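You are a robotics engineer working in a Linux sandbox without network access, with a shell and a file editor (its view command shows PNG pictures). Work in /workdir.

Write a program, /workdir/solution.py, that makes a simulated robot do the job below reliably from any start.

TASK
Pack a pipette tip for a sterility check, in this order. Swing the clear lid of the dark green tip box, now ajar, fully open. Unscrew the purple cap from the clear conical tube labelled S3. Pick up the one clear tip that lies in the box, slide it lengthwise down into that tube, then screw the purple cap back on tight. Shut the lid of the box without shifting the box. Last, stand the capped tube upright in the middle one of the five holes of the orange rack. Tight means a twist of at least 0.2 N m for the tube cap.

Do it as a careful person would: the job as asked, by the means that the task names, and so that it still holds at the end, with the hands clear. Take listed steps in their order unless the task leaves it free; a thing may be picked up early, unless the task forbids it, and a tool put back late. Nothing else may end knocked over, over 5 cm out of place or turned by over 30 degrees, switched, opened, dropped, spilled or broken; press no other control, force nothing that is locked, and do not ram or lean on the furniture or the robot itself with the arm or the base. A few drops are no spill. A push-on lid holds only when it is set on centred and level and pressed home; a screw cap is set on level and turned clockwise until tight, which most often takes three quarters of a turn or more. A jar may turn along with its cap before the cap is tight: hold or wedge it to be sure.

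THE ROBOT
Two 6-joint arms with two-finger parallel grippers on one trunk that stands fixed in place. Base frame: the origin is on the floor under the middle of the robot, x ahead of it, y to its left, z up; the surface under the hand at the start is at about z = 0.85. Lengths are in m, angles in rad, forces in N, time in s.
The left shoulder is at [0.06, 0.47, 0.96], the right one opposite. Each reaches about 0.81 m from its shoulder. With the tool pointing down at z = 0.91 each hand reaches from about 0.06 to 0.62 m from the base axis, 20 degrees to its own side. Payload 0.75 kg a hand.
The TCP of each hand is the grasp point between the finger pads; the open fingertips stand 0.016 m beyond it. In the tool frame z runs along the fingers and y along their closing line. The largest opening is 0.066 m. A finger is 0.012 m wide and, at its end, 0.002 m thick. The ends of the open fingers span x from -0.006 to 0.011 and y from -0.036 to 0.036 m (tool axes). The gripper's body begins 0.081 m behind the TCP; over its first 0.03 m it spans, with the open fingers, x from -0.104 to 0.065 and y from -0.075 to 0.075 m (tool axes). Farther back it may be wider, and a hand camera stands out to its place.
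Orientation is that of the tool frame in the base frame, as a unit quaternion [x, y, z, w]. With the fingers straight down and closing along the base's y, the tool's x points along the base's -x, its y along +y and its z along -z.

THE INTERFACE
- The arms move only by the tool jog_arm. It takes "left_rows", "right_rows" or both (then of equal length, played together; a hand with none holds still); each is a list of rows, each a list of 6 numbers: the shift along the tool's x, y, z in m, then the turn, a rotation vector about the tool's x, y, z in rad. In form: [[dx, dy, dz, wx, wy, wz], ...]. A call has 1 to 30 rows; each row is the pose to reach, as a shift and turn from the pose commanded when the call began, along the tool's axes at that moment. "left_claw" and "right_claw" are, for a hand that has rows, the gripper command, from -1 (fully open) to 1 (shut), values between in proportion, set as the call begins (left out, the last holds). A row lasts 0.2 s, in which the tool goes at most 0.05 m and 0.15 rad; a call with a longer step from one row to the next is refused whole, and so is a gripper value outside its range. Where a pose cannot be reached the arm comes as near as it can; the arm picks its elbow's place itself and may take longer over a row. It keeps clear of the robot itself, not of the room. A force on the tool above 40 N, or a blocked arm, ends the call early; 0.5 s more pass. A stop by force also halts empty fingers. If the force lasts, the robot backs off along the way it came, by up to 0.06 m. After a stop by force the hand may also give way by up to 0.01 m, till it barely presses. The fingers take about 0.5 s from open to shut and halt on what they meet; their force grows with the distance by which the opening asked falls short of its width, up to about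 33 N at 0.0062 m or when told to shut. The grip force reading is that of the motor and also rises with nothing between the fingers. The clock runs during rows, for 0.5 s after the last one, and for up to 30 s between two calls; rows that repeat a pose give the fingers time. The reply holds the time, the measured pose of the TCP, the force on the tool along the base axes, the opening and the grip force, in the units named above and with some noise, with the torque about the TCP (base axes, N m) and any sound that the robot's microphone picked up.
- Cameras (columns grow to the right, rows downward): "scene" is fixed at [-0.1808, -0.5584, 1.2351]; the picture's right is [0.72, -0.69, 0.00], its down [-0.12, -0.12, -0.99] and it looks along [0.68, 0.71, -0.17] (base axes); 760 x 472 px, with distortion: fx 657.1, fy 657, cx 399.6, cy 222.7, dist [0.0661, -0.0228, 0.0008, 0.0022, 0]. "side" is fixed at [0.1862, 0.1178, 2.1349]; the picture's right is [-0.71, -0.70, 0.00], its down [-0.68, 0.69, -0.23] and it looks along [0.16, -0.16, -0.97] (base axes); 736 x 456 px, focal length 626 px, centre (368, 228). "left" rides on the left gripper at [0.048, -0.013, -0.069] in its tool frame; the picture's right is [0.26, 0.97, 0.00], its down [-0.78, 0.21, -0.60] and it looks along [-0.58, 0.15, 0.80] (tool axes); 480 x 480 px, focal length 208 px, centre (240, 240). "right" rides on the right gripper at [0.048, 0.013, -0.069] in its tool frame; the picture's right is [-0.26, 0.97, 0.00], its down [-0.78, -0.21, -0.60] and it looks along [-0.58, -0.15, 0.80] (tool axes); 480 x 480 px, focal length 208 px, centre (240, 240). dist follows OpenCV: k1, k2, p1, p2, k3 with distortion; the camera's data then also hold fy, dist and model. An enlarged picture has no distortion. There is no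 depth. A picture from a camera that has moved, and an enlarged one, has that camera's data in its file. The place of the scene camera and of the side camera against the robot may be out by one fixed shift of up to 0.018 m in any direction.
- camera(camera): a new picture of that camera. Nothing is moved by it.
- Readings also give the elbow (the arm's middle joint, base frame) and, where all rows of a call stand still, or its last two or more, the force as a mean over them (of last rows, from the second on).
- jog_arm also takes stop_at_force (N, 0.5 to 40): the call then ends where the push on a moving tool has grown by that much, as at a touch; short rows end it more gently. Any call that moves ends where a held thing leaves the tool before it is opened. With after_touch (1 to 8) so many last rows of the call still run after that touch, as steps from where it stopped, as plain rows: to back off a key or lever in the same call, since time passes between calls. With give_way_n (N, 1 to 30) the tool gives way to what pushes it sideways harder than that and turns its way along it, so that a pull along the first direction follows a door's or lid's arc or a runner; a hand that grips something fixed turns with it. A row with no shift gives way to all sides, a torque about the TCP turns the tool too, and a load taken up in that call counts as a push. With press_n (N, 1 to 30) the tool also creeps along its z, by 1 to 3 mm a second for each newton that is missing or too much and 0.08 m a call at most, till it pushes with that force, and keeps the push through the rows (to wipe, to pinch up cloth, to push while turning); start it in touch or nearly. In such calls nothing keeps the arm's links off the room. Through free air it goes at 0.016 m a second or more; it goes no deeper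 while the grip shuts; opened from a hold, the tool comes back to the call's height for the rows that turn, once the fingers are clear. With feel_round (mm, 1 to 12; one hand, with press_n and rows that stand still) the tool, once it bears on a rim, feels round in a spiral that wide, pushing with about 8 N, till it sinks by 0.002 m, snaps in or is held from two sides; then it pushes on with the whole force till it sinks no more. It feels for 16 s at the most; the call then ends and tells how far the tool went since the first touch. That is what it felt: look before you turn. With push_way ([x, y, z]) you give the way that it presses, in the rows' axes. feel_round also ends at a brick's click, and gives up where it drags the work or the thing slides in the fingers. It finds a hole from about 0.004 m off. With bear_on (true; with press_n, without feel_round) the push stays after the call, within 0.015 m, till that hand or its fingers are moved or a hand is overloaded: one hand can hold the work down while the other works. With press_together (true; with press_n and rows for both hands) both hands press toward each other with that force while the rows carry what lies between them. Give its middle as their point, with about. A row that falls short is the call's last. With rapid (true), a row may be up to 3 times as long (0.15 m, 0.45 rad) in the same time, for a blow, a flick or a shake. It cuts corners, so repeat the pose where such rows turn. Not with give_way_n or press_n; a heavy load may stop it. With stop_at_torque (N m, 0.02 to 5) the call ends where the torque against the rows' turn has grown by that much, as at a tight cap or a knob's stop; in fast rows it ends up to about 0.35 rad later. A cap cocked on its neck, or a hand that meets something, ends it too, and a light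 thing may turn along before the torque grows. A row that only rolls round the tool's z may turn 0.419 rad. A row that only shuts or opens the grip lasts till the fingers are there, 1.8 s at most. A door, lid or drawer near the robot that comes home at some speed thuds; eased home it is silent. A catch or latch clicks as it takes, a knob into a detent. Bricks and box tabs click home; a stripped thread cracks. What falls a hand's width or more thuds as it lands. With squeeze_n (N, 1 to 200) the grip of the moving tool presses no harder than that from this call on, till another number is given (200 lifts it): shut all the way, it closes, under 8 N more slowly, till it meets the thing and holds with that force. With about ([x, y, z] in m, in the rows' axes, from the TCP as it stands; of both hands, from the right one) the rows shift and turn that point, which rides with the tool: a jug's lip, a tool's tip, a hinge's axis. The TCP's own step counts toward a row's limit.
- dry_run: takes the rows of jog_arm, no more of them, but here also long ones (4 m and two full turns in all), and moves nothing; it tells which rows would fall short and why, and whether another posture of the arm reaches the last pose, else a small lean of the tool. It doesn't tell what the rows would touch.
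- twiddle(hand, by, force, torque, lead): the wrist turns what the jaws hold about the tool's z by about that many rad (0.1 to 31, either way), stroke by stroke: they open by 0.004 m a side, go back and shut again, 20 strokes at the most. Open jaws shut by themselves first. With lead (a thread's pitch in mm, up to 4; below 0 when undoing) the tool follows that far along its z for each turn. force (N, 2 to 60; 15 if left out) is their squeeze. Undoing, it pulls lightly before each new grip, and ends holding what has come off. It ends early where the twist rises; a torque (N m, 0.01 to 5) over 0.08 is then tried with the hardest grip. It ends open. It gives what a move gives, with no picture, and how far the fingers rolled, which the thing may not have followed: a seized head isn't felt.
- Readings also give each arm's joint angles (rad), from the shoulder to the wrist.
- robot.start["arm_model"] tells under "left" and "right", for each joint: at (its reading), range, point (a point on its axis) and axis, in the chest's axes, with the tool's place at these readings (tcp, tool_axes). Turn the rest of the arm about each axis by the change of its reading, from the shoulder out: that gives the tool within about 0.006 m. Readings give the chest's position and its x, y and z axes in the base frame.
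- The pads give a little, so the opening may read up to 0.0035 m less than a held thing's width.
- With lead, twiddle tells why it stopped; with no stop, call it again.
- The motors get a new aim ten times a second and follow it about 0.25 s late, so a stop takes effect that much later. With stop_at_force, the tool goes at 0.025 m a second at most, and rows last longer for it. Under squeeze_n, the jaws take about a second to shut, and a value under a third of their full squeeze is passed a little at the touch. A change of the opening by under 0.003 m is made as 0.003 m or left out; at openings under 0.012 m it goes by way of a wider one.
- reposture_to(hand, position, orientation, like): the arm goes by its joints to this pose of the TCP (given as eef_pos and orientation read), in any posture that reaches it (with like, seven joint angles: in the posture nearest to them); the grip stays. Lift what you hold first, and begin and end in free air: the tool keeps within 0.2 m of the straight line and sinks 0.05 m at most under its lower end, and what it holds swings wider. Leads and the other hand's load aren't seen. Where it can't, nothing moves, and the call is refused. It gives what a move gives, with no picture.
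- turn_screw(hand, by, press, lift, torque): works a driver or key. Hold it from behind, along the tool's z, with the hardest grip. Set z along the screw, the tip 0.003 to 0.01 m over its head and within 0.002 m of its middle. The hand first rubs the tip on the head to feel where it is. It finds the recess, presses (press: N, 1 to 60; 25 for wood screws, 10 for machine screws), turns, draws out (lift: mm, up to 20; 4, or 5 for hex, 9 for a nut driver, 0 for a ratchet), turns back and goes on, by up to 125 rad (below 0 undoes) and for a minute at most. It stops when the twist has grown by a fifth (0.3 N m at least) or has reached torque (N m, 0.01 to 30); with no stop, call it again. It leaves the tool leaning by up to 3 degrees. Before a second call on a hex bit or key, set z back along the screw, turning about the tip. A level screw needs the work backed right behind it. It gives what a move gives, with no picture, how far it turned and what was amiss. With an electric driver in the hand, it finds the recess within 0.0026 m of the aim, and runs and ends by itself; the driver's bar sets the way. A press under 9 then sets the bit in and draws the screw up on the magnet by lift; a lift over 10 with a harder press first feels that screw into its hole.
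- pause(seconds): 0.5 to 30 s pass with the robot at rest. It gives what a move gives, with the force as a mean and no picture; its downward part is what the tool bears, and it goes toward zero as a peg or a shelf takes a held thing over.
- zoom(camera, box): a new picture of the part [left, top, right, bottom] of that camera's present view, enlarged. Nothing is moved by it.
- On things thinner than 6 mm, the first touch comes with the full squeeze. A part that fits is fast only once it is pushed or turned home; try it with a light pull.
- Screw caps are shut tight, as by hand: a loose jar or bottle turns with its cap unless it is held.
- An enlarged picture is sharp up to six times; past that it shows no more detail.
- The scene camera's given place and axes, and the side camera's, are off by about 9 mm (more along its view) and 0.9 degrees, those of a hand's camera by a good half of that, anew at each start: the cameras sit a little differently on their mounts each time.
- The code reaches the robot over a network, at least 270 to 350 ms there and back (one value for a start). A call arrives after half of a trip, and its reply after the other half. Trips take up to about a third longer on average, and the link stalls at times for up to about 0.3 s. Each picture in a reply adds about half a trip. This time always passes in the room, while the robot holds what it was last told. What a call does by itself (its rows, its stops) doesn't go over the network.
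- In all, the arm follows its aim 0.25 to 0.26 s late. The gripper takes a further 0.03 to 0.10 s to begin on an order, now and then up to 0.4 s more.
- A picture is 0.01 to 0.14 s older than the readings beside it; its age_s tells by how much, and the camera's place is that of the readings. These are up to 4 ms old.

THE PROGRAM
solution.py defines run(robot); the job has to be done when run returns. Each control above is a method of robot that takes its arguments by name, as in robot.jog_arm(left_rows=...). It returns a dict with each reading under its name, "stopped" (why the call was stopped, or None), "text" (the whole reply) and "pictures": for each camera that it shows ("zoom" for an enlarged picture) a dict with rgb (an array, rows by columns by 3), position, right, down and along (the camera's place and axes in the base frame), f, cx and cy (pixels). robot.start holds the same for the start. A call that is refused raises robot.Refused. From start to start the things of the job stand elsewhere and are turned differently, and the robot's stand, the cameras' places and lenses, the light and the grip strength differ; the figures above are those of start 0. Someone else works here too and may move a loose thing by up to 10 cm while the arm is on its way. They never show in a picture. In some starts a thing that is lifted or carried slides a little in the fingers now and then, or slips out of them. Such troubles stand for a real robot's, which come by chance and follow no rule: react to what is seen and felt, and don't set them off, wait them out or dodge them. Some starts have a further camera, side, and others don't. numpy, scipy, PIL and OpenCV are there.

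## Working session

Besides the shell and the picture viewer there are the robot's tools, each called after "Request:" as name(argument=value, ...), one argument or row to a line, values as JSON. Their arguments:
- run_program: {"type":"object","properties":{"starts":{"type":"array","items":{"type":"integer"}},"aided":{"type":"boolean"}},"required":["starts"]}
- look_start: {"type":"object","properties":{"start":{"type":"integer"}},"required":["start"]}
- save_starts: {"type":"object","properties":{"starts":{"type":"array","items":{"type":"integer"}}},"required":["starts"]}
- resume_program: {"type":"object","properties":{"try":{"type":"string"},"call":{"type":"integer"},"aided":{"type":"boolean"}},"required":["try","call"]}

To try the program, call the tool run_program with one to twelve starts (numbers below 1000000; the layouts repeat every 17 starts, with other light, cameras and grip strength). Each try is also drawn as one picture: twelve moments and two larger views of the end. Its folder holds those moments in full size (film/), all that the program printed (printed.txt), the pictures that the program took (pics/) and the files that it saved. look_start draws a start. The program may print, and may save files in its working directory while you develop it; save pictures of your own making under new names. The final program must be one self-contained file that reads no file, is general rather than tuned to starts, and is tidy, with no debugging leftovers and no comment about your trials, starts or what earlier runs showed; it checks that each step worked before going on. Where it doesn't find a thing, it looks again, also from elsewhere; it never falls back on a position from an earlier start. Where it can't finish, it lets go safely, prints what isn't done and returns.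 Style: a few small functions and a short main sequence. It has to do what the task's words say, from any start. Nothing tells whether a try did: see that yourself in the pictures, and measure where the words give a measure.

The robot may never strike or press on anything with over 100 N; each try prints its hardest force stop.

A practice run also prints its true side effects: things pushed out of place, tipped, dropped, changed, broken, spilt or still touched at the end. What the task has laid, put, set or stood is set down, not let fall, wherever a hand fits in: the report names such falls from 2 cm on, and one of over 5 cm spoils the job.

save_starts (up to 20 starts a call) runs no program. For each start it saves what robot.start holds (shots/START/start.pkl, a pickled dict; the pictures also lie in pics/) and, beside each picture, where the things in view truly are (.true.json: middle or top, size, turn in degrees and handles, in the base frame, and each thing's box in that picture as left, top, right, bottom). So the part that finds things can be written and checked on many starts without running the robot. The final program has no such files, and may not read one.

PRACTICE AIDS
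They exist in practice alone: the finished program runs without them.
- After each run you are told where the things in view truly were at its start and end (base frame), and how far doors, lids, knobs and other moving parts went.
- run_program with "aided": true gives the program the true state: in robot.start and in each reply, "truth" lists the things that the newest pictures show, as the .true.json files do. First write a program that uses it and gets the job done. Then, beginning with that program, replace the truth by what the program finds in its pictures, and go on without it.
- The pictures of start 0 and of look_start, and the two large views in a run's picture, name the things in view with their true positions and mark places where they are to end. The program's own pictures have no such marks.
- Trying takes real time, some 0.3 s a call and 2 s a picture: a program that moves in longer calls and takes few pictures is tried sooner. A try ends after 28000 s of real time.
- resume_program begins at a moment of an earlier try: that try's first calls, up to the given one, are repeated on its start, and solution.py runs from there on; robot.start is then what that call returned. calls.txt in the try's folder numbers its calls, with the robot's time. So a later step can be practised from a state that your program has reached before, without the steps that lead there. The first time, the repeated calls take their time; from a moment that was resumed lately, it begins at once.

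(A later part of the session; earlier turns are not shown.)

View /workdir/v/a.png

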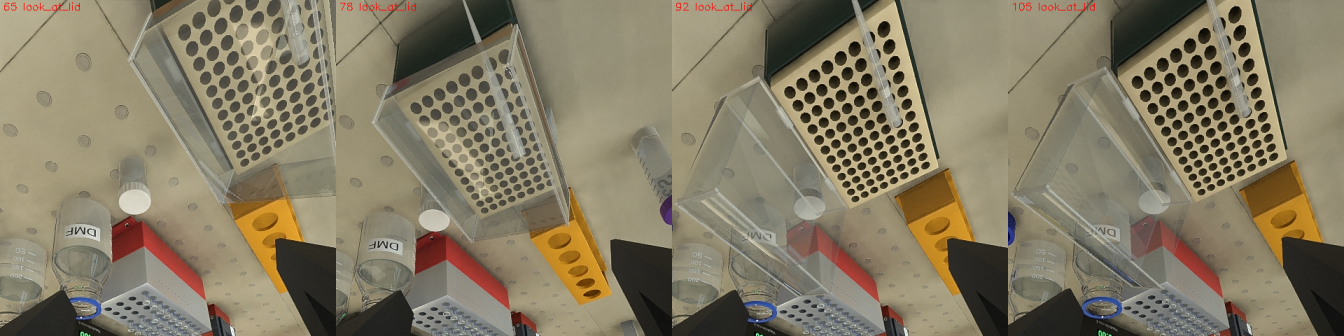

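```bash
cd /workdir && cat b.sh && wc -l src/* && cat src/1_head.py src/2_arm.py
```

```text
#!/bin/bash
cd /workdir; if [ -z "$1" ]; then cat src/[0-9]*.py > solution.py; else cat src/[0-9]*.py dev/wrap.py dev/$1.py > solution.py; fi; python3 -m py_compile solution.py && echo built
   85 src/1_head.py
  187 src/2_arm.py
  288 src/3_see.py
   42 src/4_cal.py
  120 src/5_find.py
   82 src/6_lid.py
  390 src/7_tube.py
   37 src/8_main.py
 1231 total
"""Pack a pipette tip into the sample tube and stand the capped tube in the rack.

The arms read their own pose some degrees off, so each is first calibrated against the grid of holes
in the tip box. After that, every thing is measured by the camera of the hand that is to touch it.
"""
from contextlib import suppress
from math import radians

import cv2
import numpy as np
from scipy import ndimage, optimize
from scipy.spatial import cKDTree
from scipy.spatial.transform import Rotation

# Sizes of the things, in m. The box's frame lies in the middle of its tray, with x toward the hinge.
TRAY_HEIGHT = 0.090
HOLE_PITCH, HOLE_RADIUS = 0.0095, 0.0037
HOLES = np.array([[(i - 3.5) * HOLE_PITCH, (j - 5.5) * HOLE_PITCH, 0] for i in range(8) for j in range(12)])
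HINGE = np.array([0.050, 0, -0.013])
LID_DEPTH, LID_HALF_WIDTH, LID_HEIGHT, LID_OPEN = 0.098, 0.0645, 0.032, radians(115)
CAP_RADIUS, CAP_HEIGHT, CAP_LEVEL = 0.0175, 0.012, 0.110
TUBE_RADIUS = 0.014
RACK_HEIGHT, RACK_FLOOR, RACK_HOLE_RADIUS = 0.055, 0.004, 0.0157
RACK_HOLES = np.array([[0, 0.042 * k, 0] for k in range(-2, 3)])
IN_RACK = RACK_FLOOR + CAP_LEVEL - RACK_HEIGHT  # how far the cap of the racked tube is over the rack
TIP_LENGTH, TIP_RADIUS, FILTER_RADIUS = 0.088, 0.0045, 0.0018
FINGER_END, OPEN = 0.016, 0.066
THREAD = 0.004  # how much higher the cap sits when it is loose
STROKE = radians(160)  # how far the hand turns the cap with one grip
TIGHT = 0.2  # N m
MOST_LEAN = radians(28)  # a hand that leans more can't see the foot of the tube that it carries
HEADROOM = 1.04  # a hand above this height clears the things of the job
UP = np.array([0, 0, 1.0])


class Trouble(Exception):
    """A step can't be finished."""


# ---------------------------------------------------------------- geometry

def pose(position=(0, 0, 0), turn=(0, 0, 0)):
    matrix = np.eye(4)
    matrix[:3, :3] = cv2.Rodrigues(np.array(turn, float))[0]
    matrix[:3, 3] = position
    return matrix


def inverse(frame):
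    return np.linalg.inv(frame)


def turn_of(frame):
    return Rotation.from_matrix(frame[:3, :3]).as_rotvec()


def apply(frame, points):
    return np.asarray(points) @ frame[:3, :3].T + frame[:3, 3]


def moved(frame, shift):
    return pose(shift) @ frame


def bearing(vector):
    return np.arctan2(vector[1], vector[0])


def hand_pose(position, heading, pitch=0.0, roll=0.0):
    """A tool pose whose fingers lean by pitch from straight down toward the heading."""
    return pose(position, UP * heading) @ pose(turn=(0, np.pi - pitch, 0)) @ pose(turn=UP * roll)


def between(start, end, step=0.015, angle=0.08):
    """Poses along the straight way from start to end."""
    shift, turn = end[:3, 3] - start[:3, 3], turn_of(inverse(start) @ end)
    count = int(max(np.linalg.norm(shift) / step, np.linalg.norm(turn) / angle)) + 1
    return [moved(start, shift * part) @ pose(turn=turn * part) for part in np.arange(1, count + 1) / count]


def circle(count):
    angles = np.arange(count) * 2 * np.pi / count
    return np.c_[np.cos(angles), np.sin(angles), np.zeros(count)]


# ---------------------------------------------------------------- the arms

class Arm:
    """One arm. It takes and gives true poses, and makes up for its misreadings and its friction."""

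    JOINTS = [0, 1, 3, 4, 5, 6]
    ERROR_SIZES = np.r_[np.radians([2, 0.6, 0.6, 4, 3, 3]), [0.006] * 6, np.radians([0.4] * 3)]
    OUTLINE = [(0, -0.036, FINGER_END), (0, 0.036, FINGER_END), (0.066, 0, -0.078), (-0.125, 0, -0.1), (0.04, 0, -0.2),
               (0.022, -0.075, -0.08), (0.022, 0.075, -0.08)]

    def __init__(self, robot, side):
        self.robot, self.side, self.other = robot, side, None
        model = robot.start["arm_model"][side]
        chest = np.array(robot.start["chest position"])
        self.zero, self.limits, self.points, axes = (
            np.array(model[key])[self.JOINTS] for key in ("at", "range", "point", "axis"))
        self.points += chest
        self.axes = axes / np.linalg.norm(axes, axis=1)[:, None]
        self.shoulder = self.points[1]
        self.zero_pose = pose(chest + model["tcp"], Rotation.from_matrix(np.transpose(model["tool_axes"])).as_rotvec())
        self.errors = np.zeros(15)  # of the six joints, the base's place, the camera's place and its turn
        self.trim = np.zeros(6)  # what the aims have had to be corrected by
        self.source = None  # the pose in which the fingers took what they hold
        self.read(robot.start)
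        self.aim = self.joints.copy()
        self.mount = inverse(self.chain(self.joints)[0]) @ camera_pose(robot.start["pictures"][side])

    def chain(self, joints):
        """The tool's pose and Jacobian at these joint angles."""
        frame, points, axes = np.eye(4), [], []
        for point, axis, angle in zip(self.points, self.axes, joints - self.zero):
            points.append(apply(frame, point))
            axes.append(frame[:3, :3] @ axis)
            link = pose(turn=axis * angle)
            link[:3, 3] = point - link[:3, :3] @ point
            frame = frame @ link
        frame = frame @ self.zero_pose
        return frame, np.c_[np.cross(axes, frame[:3, 3] - points), axes].T

    def true_pose(self, joints, errors):
        return moved(self.chain(joints + errors[:6])[0], errors[6:9])

    def true_camera(self, joints, given, errors):
        in_tool = inverse(self.chain(joints)[0]) @ given
        return self.true_pose(joints, errors) @ in_tool @ pose(errors[9:12], errors[12:])

    @property
    def pose(self):
        return self.true_pose(self.joints, self.errors)

    def solve(self, goal, joints):
        """The joint readings near these that bring the tool to the goal, or None."""
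        for _ in range(25):
            frame, jacobian = self.chain(joints + self.errors[:6])
            miss = np.r_[goal[:3, 3] - self.errors[6:9] - frame[:3, 3], turn_of(goal[:3, :3] @ frame[:3, :3].T)]
            if np.linalg.norm(miss) < 1e-4:
                return joints
            step = jacobian.T @ np.linalg.solve(jacobian @ jacobian.T + 1e-5 * np.eye(6), miss)
            joints = np.clip(joints + step / max(1, abs(step).max() / 0.5), *self.limits.T)
        return None

    def reaches(self, goal):
        """Whether the wrist stays so near that the elbow is well bent; a straight arm misreads forces."""
        return 0.2 < np.linalg.norm(apply(goal, (0, 0, -0.2)) - self.errors[6:9] - self.shoulder) < 0.57

    def posture(self, goal):
        """The joint readings for the goal with the forearm least twisted, or None."""
        waist = self.axes[0, 2] * bearing(apply(goal, (0, 0, -0.2)) - self.shoulder)
        found = [self.solve(goal, np.array([waist, 0, 1.3, 0, bend, 0])) for bend in (1.2, -0.8)]
        return min((joints for joints in found if joints is not None), key=lambda joints: abs(joints[3]), default=None)

    def read(self, reply):
        joints = np.array(reply[self.side + "_joint angles"])[self.JOINTS]
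        frame, jacobian = self.chain(joints)
        self.joints = joints + np.linalg.pinv(jacobian[:3]) @ (reply[self.side + "_eef_pos"] - frame[:3, 3])
        self.opening = reply[self.side + "_opening"]
        self.twist = reply[self.side + "_torque"][2]

    def call(self, control, **arguments):
        reply = getattr(self.robot, control)(**arguments)
        self.read(reply)
        self.other.read(reply)
        return reply

    def lead(self, joints, way=0):
        """The aims that hold the joints here against gravity, or move them this way against friction."""
        load = np.sin(joints[1])
        sag = np.array([0, -1.0 - 0.75 * load, -0.4, 0, -0.03, 0])
        friction = np.array([0.12, 0.95 + 0.55 * load, 0.43, 0.2, 0.2, 0.15])
        return joints + self.trim + np.radians(sag + way * friction)

    def jog(self, aims, opening=None, **options):
        """Plays these joint aims as the rows of one call."""
        start = inverse(self.chain(self.aim)[0])
        steps = [start @ self.chain(aim)[0] for aim in aims]
        options[self.side + "_rows"] = [[*step[:3, 3], *turn_of(step)] for step in steps]
        if opening is not None:
            options[self.side + "_claw"] = float(np.clip(1 - 2 * opening / OPEN, -1, 1))
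        reply = self.call("jog_arm", **options)
        self.aim = self.joints if reply["stopped"] else aims[-1]
        return reply

    def follow(self, poses):
        """Leads the tool through these poses and lets the joints relax there."""
        if np.linalg.norm((self.chain(self.aim)[0] - self.chain(self.joints)[0])[:3, 3]) > 0.025:
            self.jog(np.linspace(self.aim, self.lead(self.joints), 10))
        joints, way, aims = self.joints, np.zeros(6), []
        for goal in poses:
            before, joints = joints, self.solve(goal, joints)
            if joints is None:
                raise Trouble(f"the {self.side} arm can't reach that far")
            way = np.clip(way + (joints - before) / radians(0.1), -1, 1)
            aims.append(self.lead(joints, way))
        aims += [aims[-1]] * 2 + [self.lead(joints)]
        for first in range(0, len(aims), 30):
            reply = self.jog(aims[first:first + 30])
            if reply["stopped"]:
                raise Trouble(f"the {self.side} arm was stopped: {reply['stopped']}")
        self.trim = np.clip(self.trim + 0.35 * (joints - self.joints), -radians(0.7), radians(0.7))

    def go(self, goal, within=0.003, step=0.015):
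        """Moves the tool straight to the goal and makes good what it falls short."""
        for attempt in range(9):
            self.follow(between(self.pose, goal, step))
            gap = inverse(goal) @ self.pose
            miss = max(np.linalg.norm(gap[:3, 3]), 0.1 * np.linalg.norm(turn_of(gap)))
            if miss < within + 0.0003 * attempt:
                break
            if attempt and miss > 0.01:
                raise Trouble(f"something is in the way of the {self.side} hand")

    def bear_down(self, depth):
        """Leaves the aim this far under the tool, so that it rests on what it holds."""
        self.jog([self.lead(self.solve(moved(self.pose, -UP * depth), self.joints))])

    def swing(self, goal, load=(0, 0, 0)):
        """Goes to the goal by the joints, keeping the hand and this point of its load above the things."""
        def lowest(joints):
            return apply(self.true_pose(joints, self.errors), self.OUTLINE + [load])[:, 2].min()

        def raised(joints, height):
            return joints if lowest(joints) > height else raised(joints - (0, 0.02, 0, 0, 0, 0), height)

        end = self.posture(goal)
        if end is None:
            raise Trouble(f"the {self.side} arm can't reach that far")
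        for height in HEADROOM + np.arange(0, 0.15, 0.02):
            way = [self.joints, raised(self.joints, height), raised(end, height), end]
            if min(map(lowest, np.linspace(way[1], way[2], 15))) > HEADROOM:
                break
        self.trim = np.zeros(6)
        for before, joints in zip(way, way[1:]):
            if joints is not before:
                self.reposture(joints)
        self.jog([self.lead(end)])

    def reposture(self, joints, tries=4):
        """Goes straight to these joint angles; in two legs where that is refused or stopped."""
        aim = self.lead(joints, np.clip((joints - self.joints) / 0.01, -1, 1))
        frame = self.chain(aim)[0]
        try:
            reply = self.call("reposture_to", hand=self.side, position=frame[:3, 3].tolist(), like=np.insert(aim, 2, 0).tolist(),
                              orientation=Rotation.from_matrix(frame[:3, :3]).as_quat().tolist())
            self.aim, hitch = (self.joints if reply["stopped"] else aim), reply["stopped"]
        except self.robot.Refused as refusal:
            hitch = str(refusal)
        if hitch and not tries:
            raise Trouble(f"the {self.side} arm can't get there: {hitch}")
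        if hitch:
            self.reposture((self.joints + joints) / 2, tries - 1)
            self.reposture(joints, tries - 1)

    def grip(self, opening, force=200):
        self.jog([self.aim] * 6, opening, squeeze_n=force)

    def look(self, target=None, radius=None):
        """A picture by the hand's camera: all of its view, or enlarged round the target."""
        box = [0, 0, 480, 480]
        if target is not None:
            seen = apply(inverse(self.pose @ self.mount @ pose(self.errors[9:12], self.errors[12:])), target)
            half = int(np.clip(208 * radius * np.linalg.norm(seen) / seen[2] ** 2, 40, 240))
            middle = np.clip(240 + 208 * seen[:2] / seen[2], half, 480 - half).astype(int)
            box = np.r_[middle - half, middle + half].tolist()
        data = self.robot.zoom(camera=self.side, box=box)["pictures"]["zoom"]
        return Picture(data, self.true_camera(self.joints, camera_pose(data), self.errors))
```

```bash
cd /workdir && cat src/3_see.py
```

```text
# ---------------------------------------------------------------- pictures

def camera_pose(data):
    return pose(data["position"], Rotation.from_matrix(np.c_[data["right"], data["down"], data["along"]]).as_rotvec())


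class Picture:
    """A picture without distortion, and the true pose of its camera."""

    def __init__(self, data, camera):
        self.data, self.camera, self.rgb = data, camera, np.asarray(data["rgb"])
        self.focal, self.centre = data["f"], np.array([data["cx"], data["cy"]])
        self.grey = self.rgb[..., :2].astype(np.float32).mean(2)
        self.smooth = cv2.GaussianBlur(self.rgb.astype(np.float32), (0, 0), 1)

    def within(self, frame):
        """The same picture, taking and giving points in this frame."""
        return Picture(self.data, inverse(frame) @ self.camera)

    def project(self, points):
        seen = (points - self.camera[:3, 3]) @ self.camera[:3, :3]
        return seen[..., :2] / np.maximum(seen[..., 2:], 1e-3) * self.focal + self.centre

    def shows(self, points):
        pixels = self.project(points)
        return ((pixels > 2) & (pixels < np.array(self.grey.shape[::-1]) - 2)).all(-1)

    def on_level(self, pixels, height):
        flat = (pixels - self.centre) / self.focal
        rays = flat @ self.camera[:3, :2].T + self.camera[:3, 2]
        return self.camera[:3, 3] + rays * (height - self.camera[2, 3]) / rays[..., 2:]

    def sample(self, image, points):
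        pixels = (self.project(points) - 0.5).astype(np.float32)
        return cv2.remap(image, pixels[..., 0], pixels[..., 1], cv2.INTER_LINEAR, borderMode=cv2.BORDER_REPLICATE)

    def edges(self, image, points, normals, reach):
        """The pixels near these points where the image rises most along the normals, and by how much."""
        offsets = np.linspace(-reach, reach, 25)
        rise = ndimage.gaussian_filter1d(
            self.sample(image, points[:, None] + normals[:, None] * offsets[:, None]), 1.2, order=1, mode="nearest")
        peak = np.clip(rise.argmax(1), 1, 23)
        low, top, high = (rise[np.arange(len(points)), peak + side] for side in (-1, 0, 1))
        offset = offsets[peak] + np.clip((low - high) / (2 * (low - 2 * top + high) - 1e-9), -1, 1) * reach / 12
        found = points + normals * offset[:, None]
        return self.project(found), top * ((top >= low) & (top >= high) & self.shows(found))

    def patches(self, colour):
        """The outlines of the patches of this colour, largest first."""
        mask = cv2.morphologyEx(colour(self.smooth).astype(np.uint8), cv2.MORPH_OPEN, np.ones((3, 3)))
        outlines = cv2.findContours(mask, cv2.RETR_EXTERNAL, cv2.CHAIN_APPROX_NONE)[0]
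        return [line[:, 0] + 0.5 for line in sorted(outlines, key=cv2.contourArea, reverse=True) if len(line) > 25]


def green(rgb):
    return cv2.inRange(cv2.cvtColor(rgb / 255, cv2.COLOR_RGB2HSV), (95, 0.15, 0.06), (190, 1, 0.55))


def orange(rgb):
    return cv2.inRange(cv2.cvtColor(rgb / 255, cv2.COLOR_RGB2HSV), (22, 0.45, 0.25), (62, 1, 1))


def purple(rgb):
    """Red and blue both outweigh green; their product does so in warm and in cold light alike."""
    red, blue = np.moveaxis(np.log((rgb[..., ::2] + 12) / (rgb[..., 1:2] + 12)), -1, 0)
    return (red + blue > 0.27) & (red > 0) & (blue > 0.02) & (red - blue < 0.35)


def plane(centre, half, step):
    """A level square of points round the centre."""
    along = np.arange(-half, half, step)
    return np.stack(np.broadcast_arrays(centre[0] + along[:, None], centre[1] + along, centre[2]), -1)


def dark_spots(picture, guess, radius, contrast):
    """Where the level of the guess shows round dark spots of about this radius."""
    points = plane(guess, 35 * radius, radius / 7.4)
    image = np.log(picture.sample(picture.grey, points) + 20)
    xx, yy, xy = (ndimage.gaussian_filter(image, 4.4, order=order) * 4.4 ** 2 for order in ((2, 0), (0, 2), (1, 1)))
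    spot = ((xx + yy) / 2 - np.hypot((xx - yy) / 2, xy)) * ndimage.binary_erosion(picture.shows(points), iterations=7)
    return points[(spot == ndimage.maximum_filter(spot, 11)) & (spot > contrast)]


def grow_lattice(spots, seed, step):
    """The cells of a square lattice, grown from the seed, that have a spot, and their spots."""
    cells = np.mgrid[-12:13, -12:13].reshape(2, -1).T.astype(float)
    warp = np.array([[step[0], -step[1], seed[0]], [step[1], step[0], seed[1]], [0, 0, 1]])
    for reach in (1, 2, 3, 5, 8, 12, 12):
        near = cells[abs(cells).max(1) <= reach]
        distance, index = spots.query(cv2.perspectiveTransform(near[None], warp)[0])
        hit = distance < (0.0025 if reach == 1 else 0.0015)
        warp = cv2.findHomography(near[hit], spots.data[index[hit]])[0] if hit.sum() >= 7 else None
        if warp is None:
            return cells[:0], index[:0]
    return near[hit], index[hit]


def match_holes(picture, guess):
    """Holes of the tray, in the box's frame, and their pixels; or None."""
    points = dark_spots(picture, guess, HOLE_RADIUS, 0.012)
    if len(points) < 45:
        return None
    spots = cKDTree(points[:, :2])
    distance, neighbours = spots.query(spots.data, 9)
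    steps = spots.data[neighbours[:, 1:]] - spots.data[:, None]
    disorder = abs(distance[:, 1:5] - HOLE_PITCH).max(1) + np.linalg.norm(steps.sum(1), axis=1)
    cells, index = max((grow_lattice(spots, spots.data[k], max(steps[k, :4], key=lambda step: step[0]))
                        for k in np.argsort(disorder)[:5]), key=lambda found: len(found[0]))
    middles = np.mgrid[-3.5:4, -5.5:6].reshape(2, -1).T
    inside = (abs(cells - middles[:, None]) < (4, 6)).all(2)
    second, best = np.argsort(inside.sum(1))[-2:]
    if inside[best].sum() < max(45, inside[second].sum() + 3):
        return None
    holes = np.pad((cells[inside[best]] - middles[best]) * HOLE_PITCH, ((0, 0), (0, 1)))
    return holes, picture.project(points[index[inside[best]]])


def fit_rims(picture, frame, holes, radius, reaches, freedom):
    """The frame of a plate with these dark holes, the share of their rims that shows, and its scatter in mm."""
    count = int(radius / 0.0003)
    centres, normals = np.repeat(holes, count, 0), np.tile(circle(count), (len(holes), 1))
    for reach in reaches:
        pixels, strength = picture.within(frame).edges(picture.grey, centres + normals * radius, normals, reach)
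        clear = strength > 0.3 * np.percentile(strength, 75)
        if clear.mean() < 0.3:
            return frame, 0, np.inf

        def misfit(v):
            rims = picture.within(frame @ pose(v[:3], v[3:6] * freedom)).on_level(pixels[clear], 0)
            return (np.linalg.norm(rims - centres[clear], axis=1) - radius - v[6]) * 1000

        fit = optimize.least_squares(misfit, np.zeros(7), loss="cauchy", f_scale=0.12, x_scale=[1, 1, 1, 10, 10, 10, 1])
        frame = frame @ pose(fit.x[:3], fit.x[3:6] * freedom)
    return frame, clear.mean(), np.median(abs(fit.fun))


def fit_tray(picture, guess):
    """The box's frame, or None."""
    match = match_holes(picture, guess)
    if match is None:
        return None
    holes, pixels = match
    box = pose(guess)
    shift = optimize.least_squares(
        lambda v: (picture.project(apply(box @ pose(v[:3], v[3:]), holes)) - pixels).ravel(), np.zeros(6), loss="soft_l1").x
    box, share, scatter = fit_rims(picture, box @ pose(shift[:3], shift[3:]), HOLES, HOLE_RADIUS, (0.0014, 0.0009), 1)
    return box if share > 0.4 and scatter < 0.18 else None


def on_lid(angle, out, up, aside=0.0):
    """A point of the lid in the box's frame: out from the hinge and up from the lid's rim."""
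    cos, sin = np.cos(angle), np.sin(angle)
    return HINGE + np.stack(np.broadcast_arrays(up * sin - out * cos, aside, out * sin + up * cos), -1)


def lid_angle(picture):
    """The angle at which the edges of the lid best lie on edges in a picture that is given in the box's frame."""
    image = cv2.GaussianBlur(np.log(picture.rgb[..., 2].astype(np.float32) + 30), (0, 0), 0.9)
    slope = [cv2.Sobel(image, cv2.CV_32F, *order) for order in ((1, 0), (0, 1))]
    half, part = LID_HALF_WIDTH, np.linspace(0.05, 0.95, 40)[:, None]
    lines = [((LID_DEPTH, up, -half), (LID_DEPTH, up, half)) for up in (0, LID_HEIGHT)]
    lines += [((0.02, up, side), (LID_DEPTH, up, side)) for up in (0, LID_HEIGHT) for side in (-half, half)]
    lines += [((LID_DEPTH, 0, side), (LID_DEPTH, LID_HEIGHT, side)) for side in (-half, half)]
    angles = np.radians(np.arange(-10, 126, 0.5))
    score = np.zeros(len(angles))
    for start, end in np.array(lines):
        points = on_lid(angles[:, None], *(start + part * (end - start)).T)
        along = np.diff(picture.project(points[:, [0, -1]]), axis=1)
        along /= np.linalg.norm(along, axis=2, keepdims=True)
        right, down = (picture.sample(component, points) for component in slope)
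        edge = abs(right * along[..., 1] - down * along[..., 0]) - 2 * abs(right * along[..., 0] + down * along[..., 1])
        score += ndimage.maximum_filter1d((np.clip(edge, 0, 0.1) * picture.shows(points)).mean(1), 3)
    LID_DEBUG.append(score)
    return angles[ndimage.gaussian_filter1d(score, 1.5).argmax()]


def best_placing(image, points, stencil, turns):
    """How well the stencil, a function of level points, can match this image of the points, and in which frame."""
    step = points[1, 0, 0] - points[0, 0, 0]
    square = plane((0, 0, 0), (int(0.1 / step) + 0.5) * step, step) + (step / 2, step / 2, 0)
    found = []
    for turn in turns:
        weights = stencil(square[..., :2] @ pose(turn=UP * turn)[:2, :2]).astype(np.float32)
        match = cv2.filter2D(image.astype(np.float32), -1, weights / weights[weights > 0].sum(), borderType=cv2.BORDER_CONSTANT)
        _, score, _, (column, row) = cv2.minMaxLoc(match)
        found.append((score, pose(points[row, column], UP * turn)))
    return max(found, key=lambda placing: placing[0])


def fit_rack(picture, height):
    """The frame of the middle hole in the rack's top, which is at about this height, if all five show; or None."""
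    def stencil(points):
        gap = (np.linalg.norm(points[..., None, :] - RACK_HOLES[:, :2], axis=-1).min(-1) - RACK_HOLE_RADIUS) / 0.0015
        return gap * np.exp(-gap ** 2 / 2)

    for outline in picture.patches(orange)[:2]:
        points = plane(picture.on_level(outline.mean(0), height), 0.16, 0.0015)
        level = np.log(picture.sample(picture.grey, points) + 20)
        contrast = np.clip(level - cv2.GaussianBlur(level, (0, 0), 3), -0.03, 0.03) * picture.shows(points)
        guess = best_placing(contrast, points, stencil, np.radians(np.arange(-90, 90, 2.5)))[1]
        rack, share, scatter = fit_rims(picture, guess, RACK_HOLES, RACK_HOLE_RADIUS, (0.004, 0.002, 0.0012), UP)
        DEBUG.append((share, scatter))  # DEV
        ends = apply(rack, RACK_HOLES[[0, -1]])[None]
        if share > 0.48 and scatter < 0.27 and abs(rack[2, 3] - height) < 0.015:
            if picture.shows(ends).all() and orange(picture.sample(picture.smooth, ends)).all():
                return rack
    return None


def fit_arc(picture, image, guess, radius):
    """The middle of the level disc, brighter than its ground, whose near edge shows best, and how well."""
    def stencil(points):
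        distance = np.linalg.norm(points, axis=-1)
        gap = (radius - distance) / 0.0008
        return gap * np.exp(-gap ** 2 / 2) * (points[..., 0] > 0.1 * distance)

    points = plane(guess, 0.035, 0.0004)
    level = picture.sample(image.astype(np.float32), points)
    contrast = np.clip(level - cv2.GaussianBlur(level, (0, 0), 3), -0.04, 0.04) / 0.04
    score, disc = best_placing(contrast, points, stencil, [bearing(picture.camera[:3, 3] - guess)])
    return disc[:3, 3], score


def fit_foot(picture, guess):
    """The middle of the tube's whitish foot over the orange rack, at the height of the guess; or None."""
    foot, score = fit_arc(picture, picture.rgb[..., 2] / (picture.rgb[..., 0] + 10.0), guess, TUBE_RADIUS)
    return foot if score > 1.2 else None


def fit_cap_on_rim(picture, mouth):
    """From below: the level shift that would bring the cap, which bears on the rim, over the mouth; or None."""
    mouth, mouth_score = fit_arc(picture, np.log(picture.smooth[..., 1] + 12) / 2, mouth, TUBE_RADIUS)
    cap, cap_score = fit_arc(picture, purple(picture.smooth), mouth + UP * CAP_HEIGHT, CAP_RADIUS)
    return (mouth - cap) * (1, 1, 0) if mouth_score > 0.9 and cap_score > 0.5 else None


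def fit_tip(picture):
    """In the box's frame: the tip that hides holes of the tray, at its wide end with x toward its point; or None."""
    def stencil(points):
        radius = np.interp(points[..., 0], (0.02 - TIP_LENGTH / 2, TIP_LENGTH / 2), (TIP_RADIUS, 0.0008))
        return np.clip(0.5 - np.maximum(abs(points[..., 1]) - radius, abs(points[..., 0]) - TIP_LENGTH / 2) / 0.001, 0, 1)

    tip, turns = pose(UP * TIP_RADIUS), np.arange(0, 360, 3)
    for half, step in ((0.11, 0.001), (0.06, 0.0005)):
        points = plane(tip[:3, 3], half, step)
        gap = cKDTree(HOLES).query(picture.on_level(picture.project(points), 0))[0] - HOLE_RADIUS
        hole, tray = (gap < -0.0007) & picture.shows(points), (abs(gap - 0.0015) < 0.0007) & picture.shows(points)
        blue = picture.sample(picture.smooth[..., 2], points)
        brightness = (blue - np.median(blue[hole])) / (np.median(blue[tray]) - np.median(blue[hole]))
        score, tip = best_placing(np.clip(3 * brightness - 1.8, -1, 1) * hole, points, stencil, np.radians(turns))
        turns = np.degrees(bearing(tip[:, 0])) + np.arange(-3, 3.5)
    DEBUG.append(score)
    return tip @ pose((-TIP_LENGTH / 2, 0, 0)) if score > 0.1 else None


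def fit_swing(before, after, tip):
    """By how much the hanging tip, which only the second picture shows, has swung about the y of its frame."""
    angles = np.radians(np.arange(-30, 30.5, 0.5))
    points = np.array([apply(tip @ pose(turn=(0, angle, 0)), np.linspace((0.03, 0, 0), (0.075, 0, 0), 40)) for angle in angles])
    change = np.subtract(*(np.log(picture.sample(picture.smooth[..., 2], points) + 20) for picture in (after, before)))
    along = ndimage.gaussian_filter1d(np.minimum(abs(change - np.median(change)), 0.1).mean(1), 2)
    ridge = along - ndimage.grey_opening(along, 25)
    return angles[ridge.argmax()] if ridge.max() > 0.03 else 0


def fit_cap(picture, bench):
    """The middle of the level purple cap on the tube or on the bench, from its outline and its size; or None."""
    rim = np.vstack([circle(48) * CAP_RADIUS + UP * side * CAP_HEIGHT / 2 for side in (-1, 1)])
    directions = circle(36)[:, :2].T
    for outline in picture.patches(purple)[:2]:
        extent = (outline @ directions).max(0) + 0.5
        pixel = 2 * CAP_RADIUS / (extent[:18] + extent[18:]).max()
        guess = apply(picture.camera, np.r_[outline.mean(0) - picture.centre, picture.focal] * pixel)
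        away = picture.camera[:3, 3] - guess
        outermost = rim[(picture.project(rim + guess) @ directions).argmax(0)]
        shown = (away[2] > 0) | (outermost[:, :2] @ away[:2] > -0.4 * CAP_RADIUS * np.linalg.norm(away[:2]))

        def misfit(cap):
            return ((picture.project(rim + cap) @ directions).max(0) - extent)[shown] * pixel * 1000

        fit = optimize.least_squares(misfit, guess, loss="cauchy", f_scale=0.3, x_scale=0.001)
        DEBUG.append(np.percentile(abs(fit.fun), 75))
        if np.percentile(abs(fit.fun), 75) < 1 and min(abs(fit.x[2] - bench - np.array([CAP_HEIGHT / 2, CAP_LEVEL]))) < 0.02:
            return fit.x
    return None

DEBUG=[]; LID_DEBUG=[]
```

```bash
cd /workdir && cat src/4_cal.py src/5_find.py src/6_lid.py
```

```text
# ---------------------------------------------------------------- calibration

def viewpoint(arm, target, swerve=0, pitch=10, roll=0, distance=0.18):
    """A pose that aims the fingers at the target from the arm's side, leaning as much as the reach asks."""
    heading = bearing(target - arm.shoulder) + radians(swerve)
    for lean in range(pitch, 80, 3):
        goal = hand_pose(target, heading, radians(lean), radians(roll)) @ pose((0, 0, -distance))
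        if arm.reaches(goal):
            return goal
    raise Trouble(f"the {arm.side} hand can't get a view of {np.round(target, 2)}")


def fit_errors(arm, views, box, box_known):
    """The arm's errors and the box's frame that explain these views, and each view's misfit in mm."""
    def box_at(v):
        return moved(box, v[15:18]) @ pose(turn=UP * v[18])

    def misfit(v):
        gaps = [inverse(box_at(v)) @ arm.true_camera(joints, given, v[:15]) @ seen for joints, given, seen in views]
        return np.r_[np.ravel([np.r_[gap[:3, 3] * 1000, turn_of(gap) * 150] for gap in gaps]), 0.5 * v / sizes]

    sizes = np.r_[arm.ERROR_SIZES, [1e-4 if box_known else 1.0] * 4]
    fit = optimize.least_squares(misfit, np.r_[arm.errors, np.zeros(4)], loss="soft_l1", x_scale=0.01)
    return fit.x[:15], box_at(fit.x), abs(fit.fun[:-19]).reshape(-1, 6).max(1)


def calibrate(arm, box, box_known):
    """Finds the arm's errors from views of the tray, and gives the box's frame."""
    views, arm.errors = [], np.zeros(15)
    for view in [(0, 10, 0), (0, 10, 90), (-40, 35, 60), (-25, 58, 20, 0.25), (40, 35, -60), (0, 10, -90)] * 2:
        arm.swing(viewpoint(arm, box[:3, 3], *view))
        picture = arm.look(box[:3, 3], 0.10 if len(views) < 2 else 0.08)
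        seen = fit_tray(picture, box[:3, 3])
        if seen is None:
            continue
        views = views[-5:] + [(arm.joints, camera_pose(picture.data), inverse(picture.camera) @ seen)]
        arm.errors, box, misfits = fit_errors(arm, views, box, box_known)
        if len(views) == 6 and np.median(misfits) < 1.5 and misfits.max() < 4:
            return box
    raise Trouble(f"the {arm.side} arm's views of the tip box don't agree")


# ---------------------------------------------------------------- finding things

class Job:
    """The two arms, and where the things were last seen."""

    def __init__(self, robot):
        self.robot, self.left, self.right = robot, Arm(robot, "left"), Arm(robot, "right")
        self.left.other, self.right.other = self.right, self.left
        self.box = self.cap = self.seat_in_hand = None

    @property
    def bench(self):
        return self.box[2, 3] - TRAY_HEIGHT

    @property
    def seat(self):
        """Where the middle of the cap belongs on the tube that the left hand holds."""
        return apply(self.left.pose, self.seat_in_hand)

    @seat.setter
    def seat(self, place):
        self.seat_in_hand = apply(inverse(self.left.pose), place)


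def rest(arm):
    """Takes the hand out of the way, to its own side."""
    arm.swing(hand_pose(arm.shoulder * (1, 0.85, 1) + (0.2, 0, 0.2), -np.sign(arm.shoulder[1]) * 0.3))
    if arm.opening < OPEN - 0.003:
        arm.grip(OPEN)


def search(arm, spot, name):
    """The first thing that spot finds in a picture, from here or from other places over the bench."""
    side = np.sign(arm.shoulder[1])
    for place in [None, (0.36, 0.12 * side, 1.17), (0.25, 0.08 * side, 1.17), (0.42, 0.25 * side, 1.17), (0.24, 0.22 * side, 1.2)]:
        if place is not None:
            arm.swing(hand_pose(place, bearing(place - arm.shoulder), radians(20)))
        found = spot(arm.look())
        if found is not None:
            return found
    raise Trouble(f"{name} isn't to be seen")


def level(frame):
    return pose(frame[:3, 3], UP * bearing(frame[:, 0]))


def find_box(arm):
    def spot(picture):
        for outline in picture.patches(green)[:4]:
            guess = picture.on_level(outline.mean(0), 0.9) + (0.035, 0, 0.04)
            if 0.15 < guess[0] < 0.7 and abs(guess[1]) < 0.42:
                box = fit_tray(arm.look(guess, 0.13), guess)
                if box is not None:
                    return level(box)
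        return None

    return search(arm, spot, "the tip box")


def find_cap(arm, bench):
    def spot(picture):
        for outline in picture.patches(purple)[:3]:
            cap = fit_cap(arm.look(picture.on_level(outline.mean(0), bench + CAP_LEVEL), 0.04), bench)
            if cap is not None:
                return cap
        return None

    return search(arm, spot, "the purple cap")


def sight_cap(job, arm, within=0.025):
    """Measures the cap from where the hand is. If it isn't near its place, it is found for the next try."""
    guess = job.cap
    cap = fit_cap(arm.look(guess, 0.04), job.bench)
    job.cap = find_cap(arm, job.bench) if cap is None else cap
    if cap is None or np.linalg.norm(cap - guess) > within:
        raise Trouble("the cap isn't where it was")


def find_rack(arm, height):
    def spot(picture):
        for outline in picture.patches(orange)[:2]:
            rack = fit_rack(arm.look(picture.on_level(outline.mean(0), height), 0.13), height)
            if rack is not None:
                return rack
        return None

    return search(arm, spot, "the orange rack")


def look_at_lid(job):
    """Measures the box anew, and gives the angle of its lid."""
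    arm = job.right
    for swerve, pitch in [(35, 25), (15, 10), (45, 35)] * 2:
        target = apply(job.box, (0.035, 0, 0.025))
        arm.swing(viewpoint(arm, target, swerve, pitch))
        picture = arm.look(target, 0.115)
        box = fit_tray(picture, job.box[:3, 3])
        if box is not None:
            job.box = level(box)
            return lid_angle(picture.within(box))
        if swerve == 45:
            job.box = find_box(arm)
    raise Trouble("the tip box can't be made out")


def survey(job):
    rest(job.left)
    job.box = box = calibrate(job.right, find_box(job.right), False)
    rest(job.right)
    calibrate(job.left, job.box, True)
    job.cap = find_cap(job.left, job.bench)
    rest(job.left)
    look_at_lid(job)
    print("box again", ((job.box - box)[:3, 3] * 1000).round(1))  # DEV
    if np.linalg.norm((job.box - box)[:3, 3]) > 0.008:
        raise Trouble("the tip box has moved")


# ---------------------------------------------------------------- the lid

def opening_way(job, angle):
    """The rim of the lid rides up on the flank of the fingers; then they push the inside of its top."""
    tube = apply(inverse(job.box), job.cap)
    pitch = radians(50 if tube[0] < 0 and abs(tube[1]) < 0.065 else 60)
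    hand = hand_pose((0, 0, 0), 0, pitch)
    lift = [moved(hand, on_lid(a, 0.097, 0)) @ pose((0.0075, 0, -0.004))
            for a in np.linspace(min(angle, radians(75)), radians(80), 9)]
    push = [moved(hand, on_lid(a, 0.065, 0.031)) @ pose((0.003, 0, -FINGER_END)) for a in np.radians([103, 109, 115, 116])]
    entry = lift[0] @ pose((0.007, 0, 0))
    way = [entry @ pose((0, 0, -0.035)), entry, *lift, *push, push[-1] @ pose((0.004, 0, -0.07))]
    return [job.box @ step for step in way], 0.034


def drawing_way(job, angle):
    """The open fingers straddle the side of the lid, and the far one draws it forward."""
    angles = np.linspace(angle, radians(62), 12)
    sweep = on_lid(angles, 0.085, LID_HEIGHT + np.interp(np.degrees(angles), (50, 115), (0.004, 0.009)), -0.05)
    entry = sweep[0] + (0.022, 0, 0)
    return [job.box @ hand_pose(point, radians(72), radians(70)) @ pose((-0.003, 0.033, -FINGER_END))
            for point in (entry + UP * 0.05, entry, *sweep, sweep[-1] + (0.005, 0, 0.05))], OPEN


def pressing_way(job, angle):
    """The shut fingers come from the side and press the top of the lid down."""
    angles = np.linspace(angle, 0, 10)
    lead = np.interp(np.degrees(angles), (0, 20, 60, 90), (0.002, 0.007, 0.016, 0.021))
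    sweep = on_lid(angles, 0.085, LID_HEIGHT + lead, np.interp(angles, (0, 0.7), (-0.035, -0.05)))
    entry = on_lid(angle, 0.085, LID_HEIGHT + lead[0] + 0.015, -0.05)
    for heading, pitch in np.radians([(65, 60), (62, 65), (60, 70), (55, 72)]):
        way = [job.box @ hand_pose(point, heading, pitch) @ pose((-0.003, 0, -FINGER_END))
               for point in (entry + UP * 0.03, entry, *sweep, sweep[-1] + UP * 0.05)]
        if all(job.right.reaches(step) for step in way):
            break
    return way, 0


def push_lid(arm, way, opening):
    """Takes the hand over the way's first pose to its second, along it, and away to its last."""
    arm.grip(opening)
    arm.swing(moved(way[0], UP * 0.015))
    arm.go(way[0])
    arm.go(way[1], 0.002, 0.01)
    arm.follow([step for start, end in zip(way[1:-2], way[2:-1]) for step in between(start, end, 0.006)])
    arm.go(way[-1], 0.02)
    arm.grip(OPEN)


def open_lid(job):
    for _ in range(4):
        angle = look_at_lid(job)
        if angle > LID_OPEN - radians(5):
            return rest(job.right)
        push_lid(job.right, *opening_way(job, angle))
    raise Trouble("the lid doesn't open")


def raise_lid_from_behind(job, angle):
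    """The left fingertips hold the box down meanwhile, as the stiff hinge would drag it along."""
    arm, touch = job.left, job.box @ hand_pose((-0.026, 0.042, 0.007), radians(-80), radians(56)) @ pose((0, 0, -FINGER_END))
    arm.grip(0.03)
    arm.swing(moved(touch, UP * 0.035))
    arm.go(moved(touch, UP * 0.008), 0.002, 0.008)
    arm.follow(between(arm.pose, moved(touch, (0.001, -0.002, -0.01)), 0.003))
    push_lid(job.right, *drawing_way(job, angle))
    arm.follow(between(moved(arm.pose, UP * 0.002), moved(arm.pose, UP * 0.03), 0.005))
    rest(arm)


def shut_lid(job):
    for _ in range(5):
        angle = look_at_lid(job)
        if angle < radians(5):
            return rest(job.right)
        if angle > radians(72):
            raise_lid_from_behind(job, angle)
        else:
            push_lid(job.right, *pressing_way(job, angle))
    raise Trouble("the lid doesn't shut")
```

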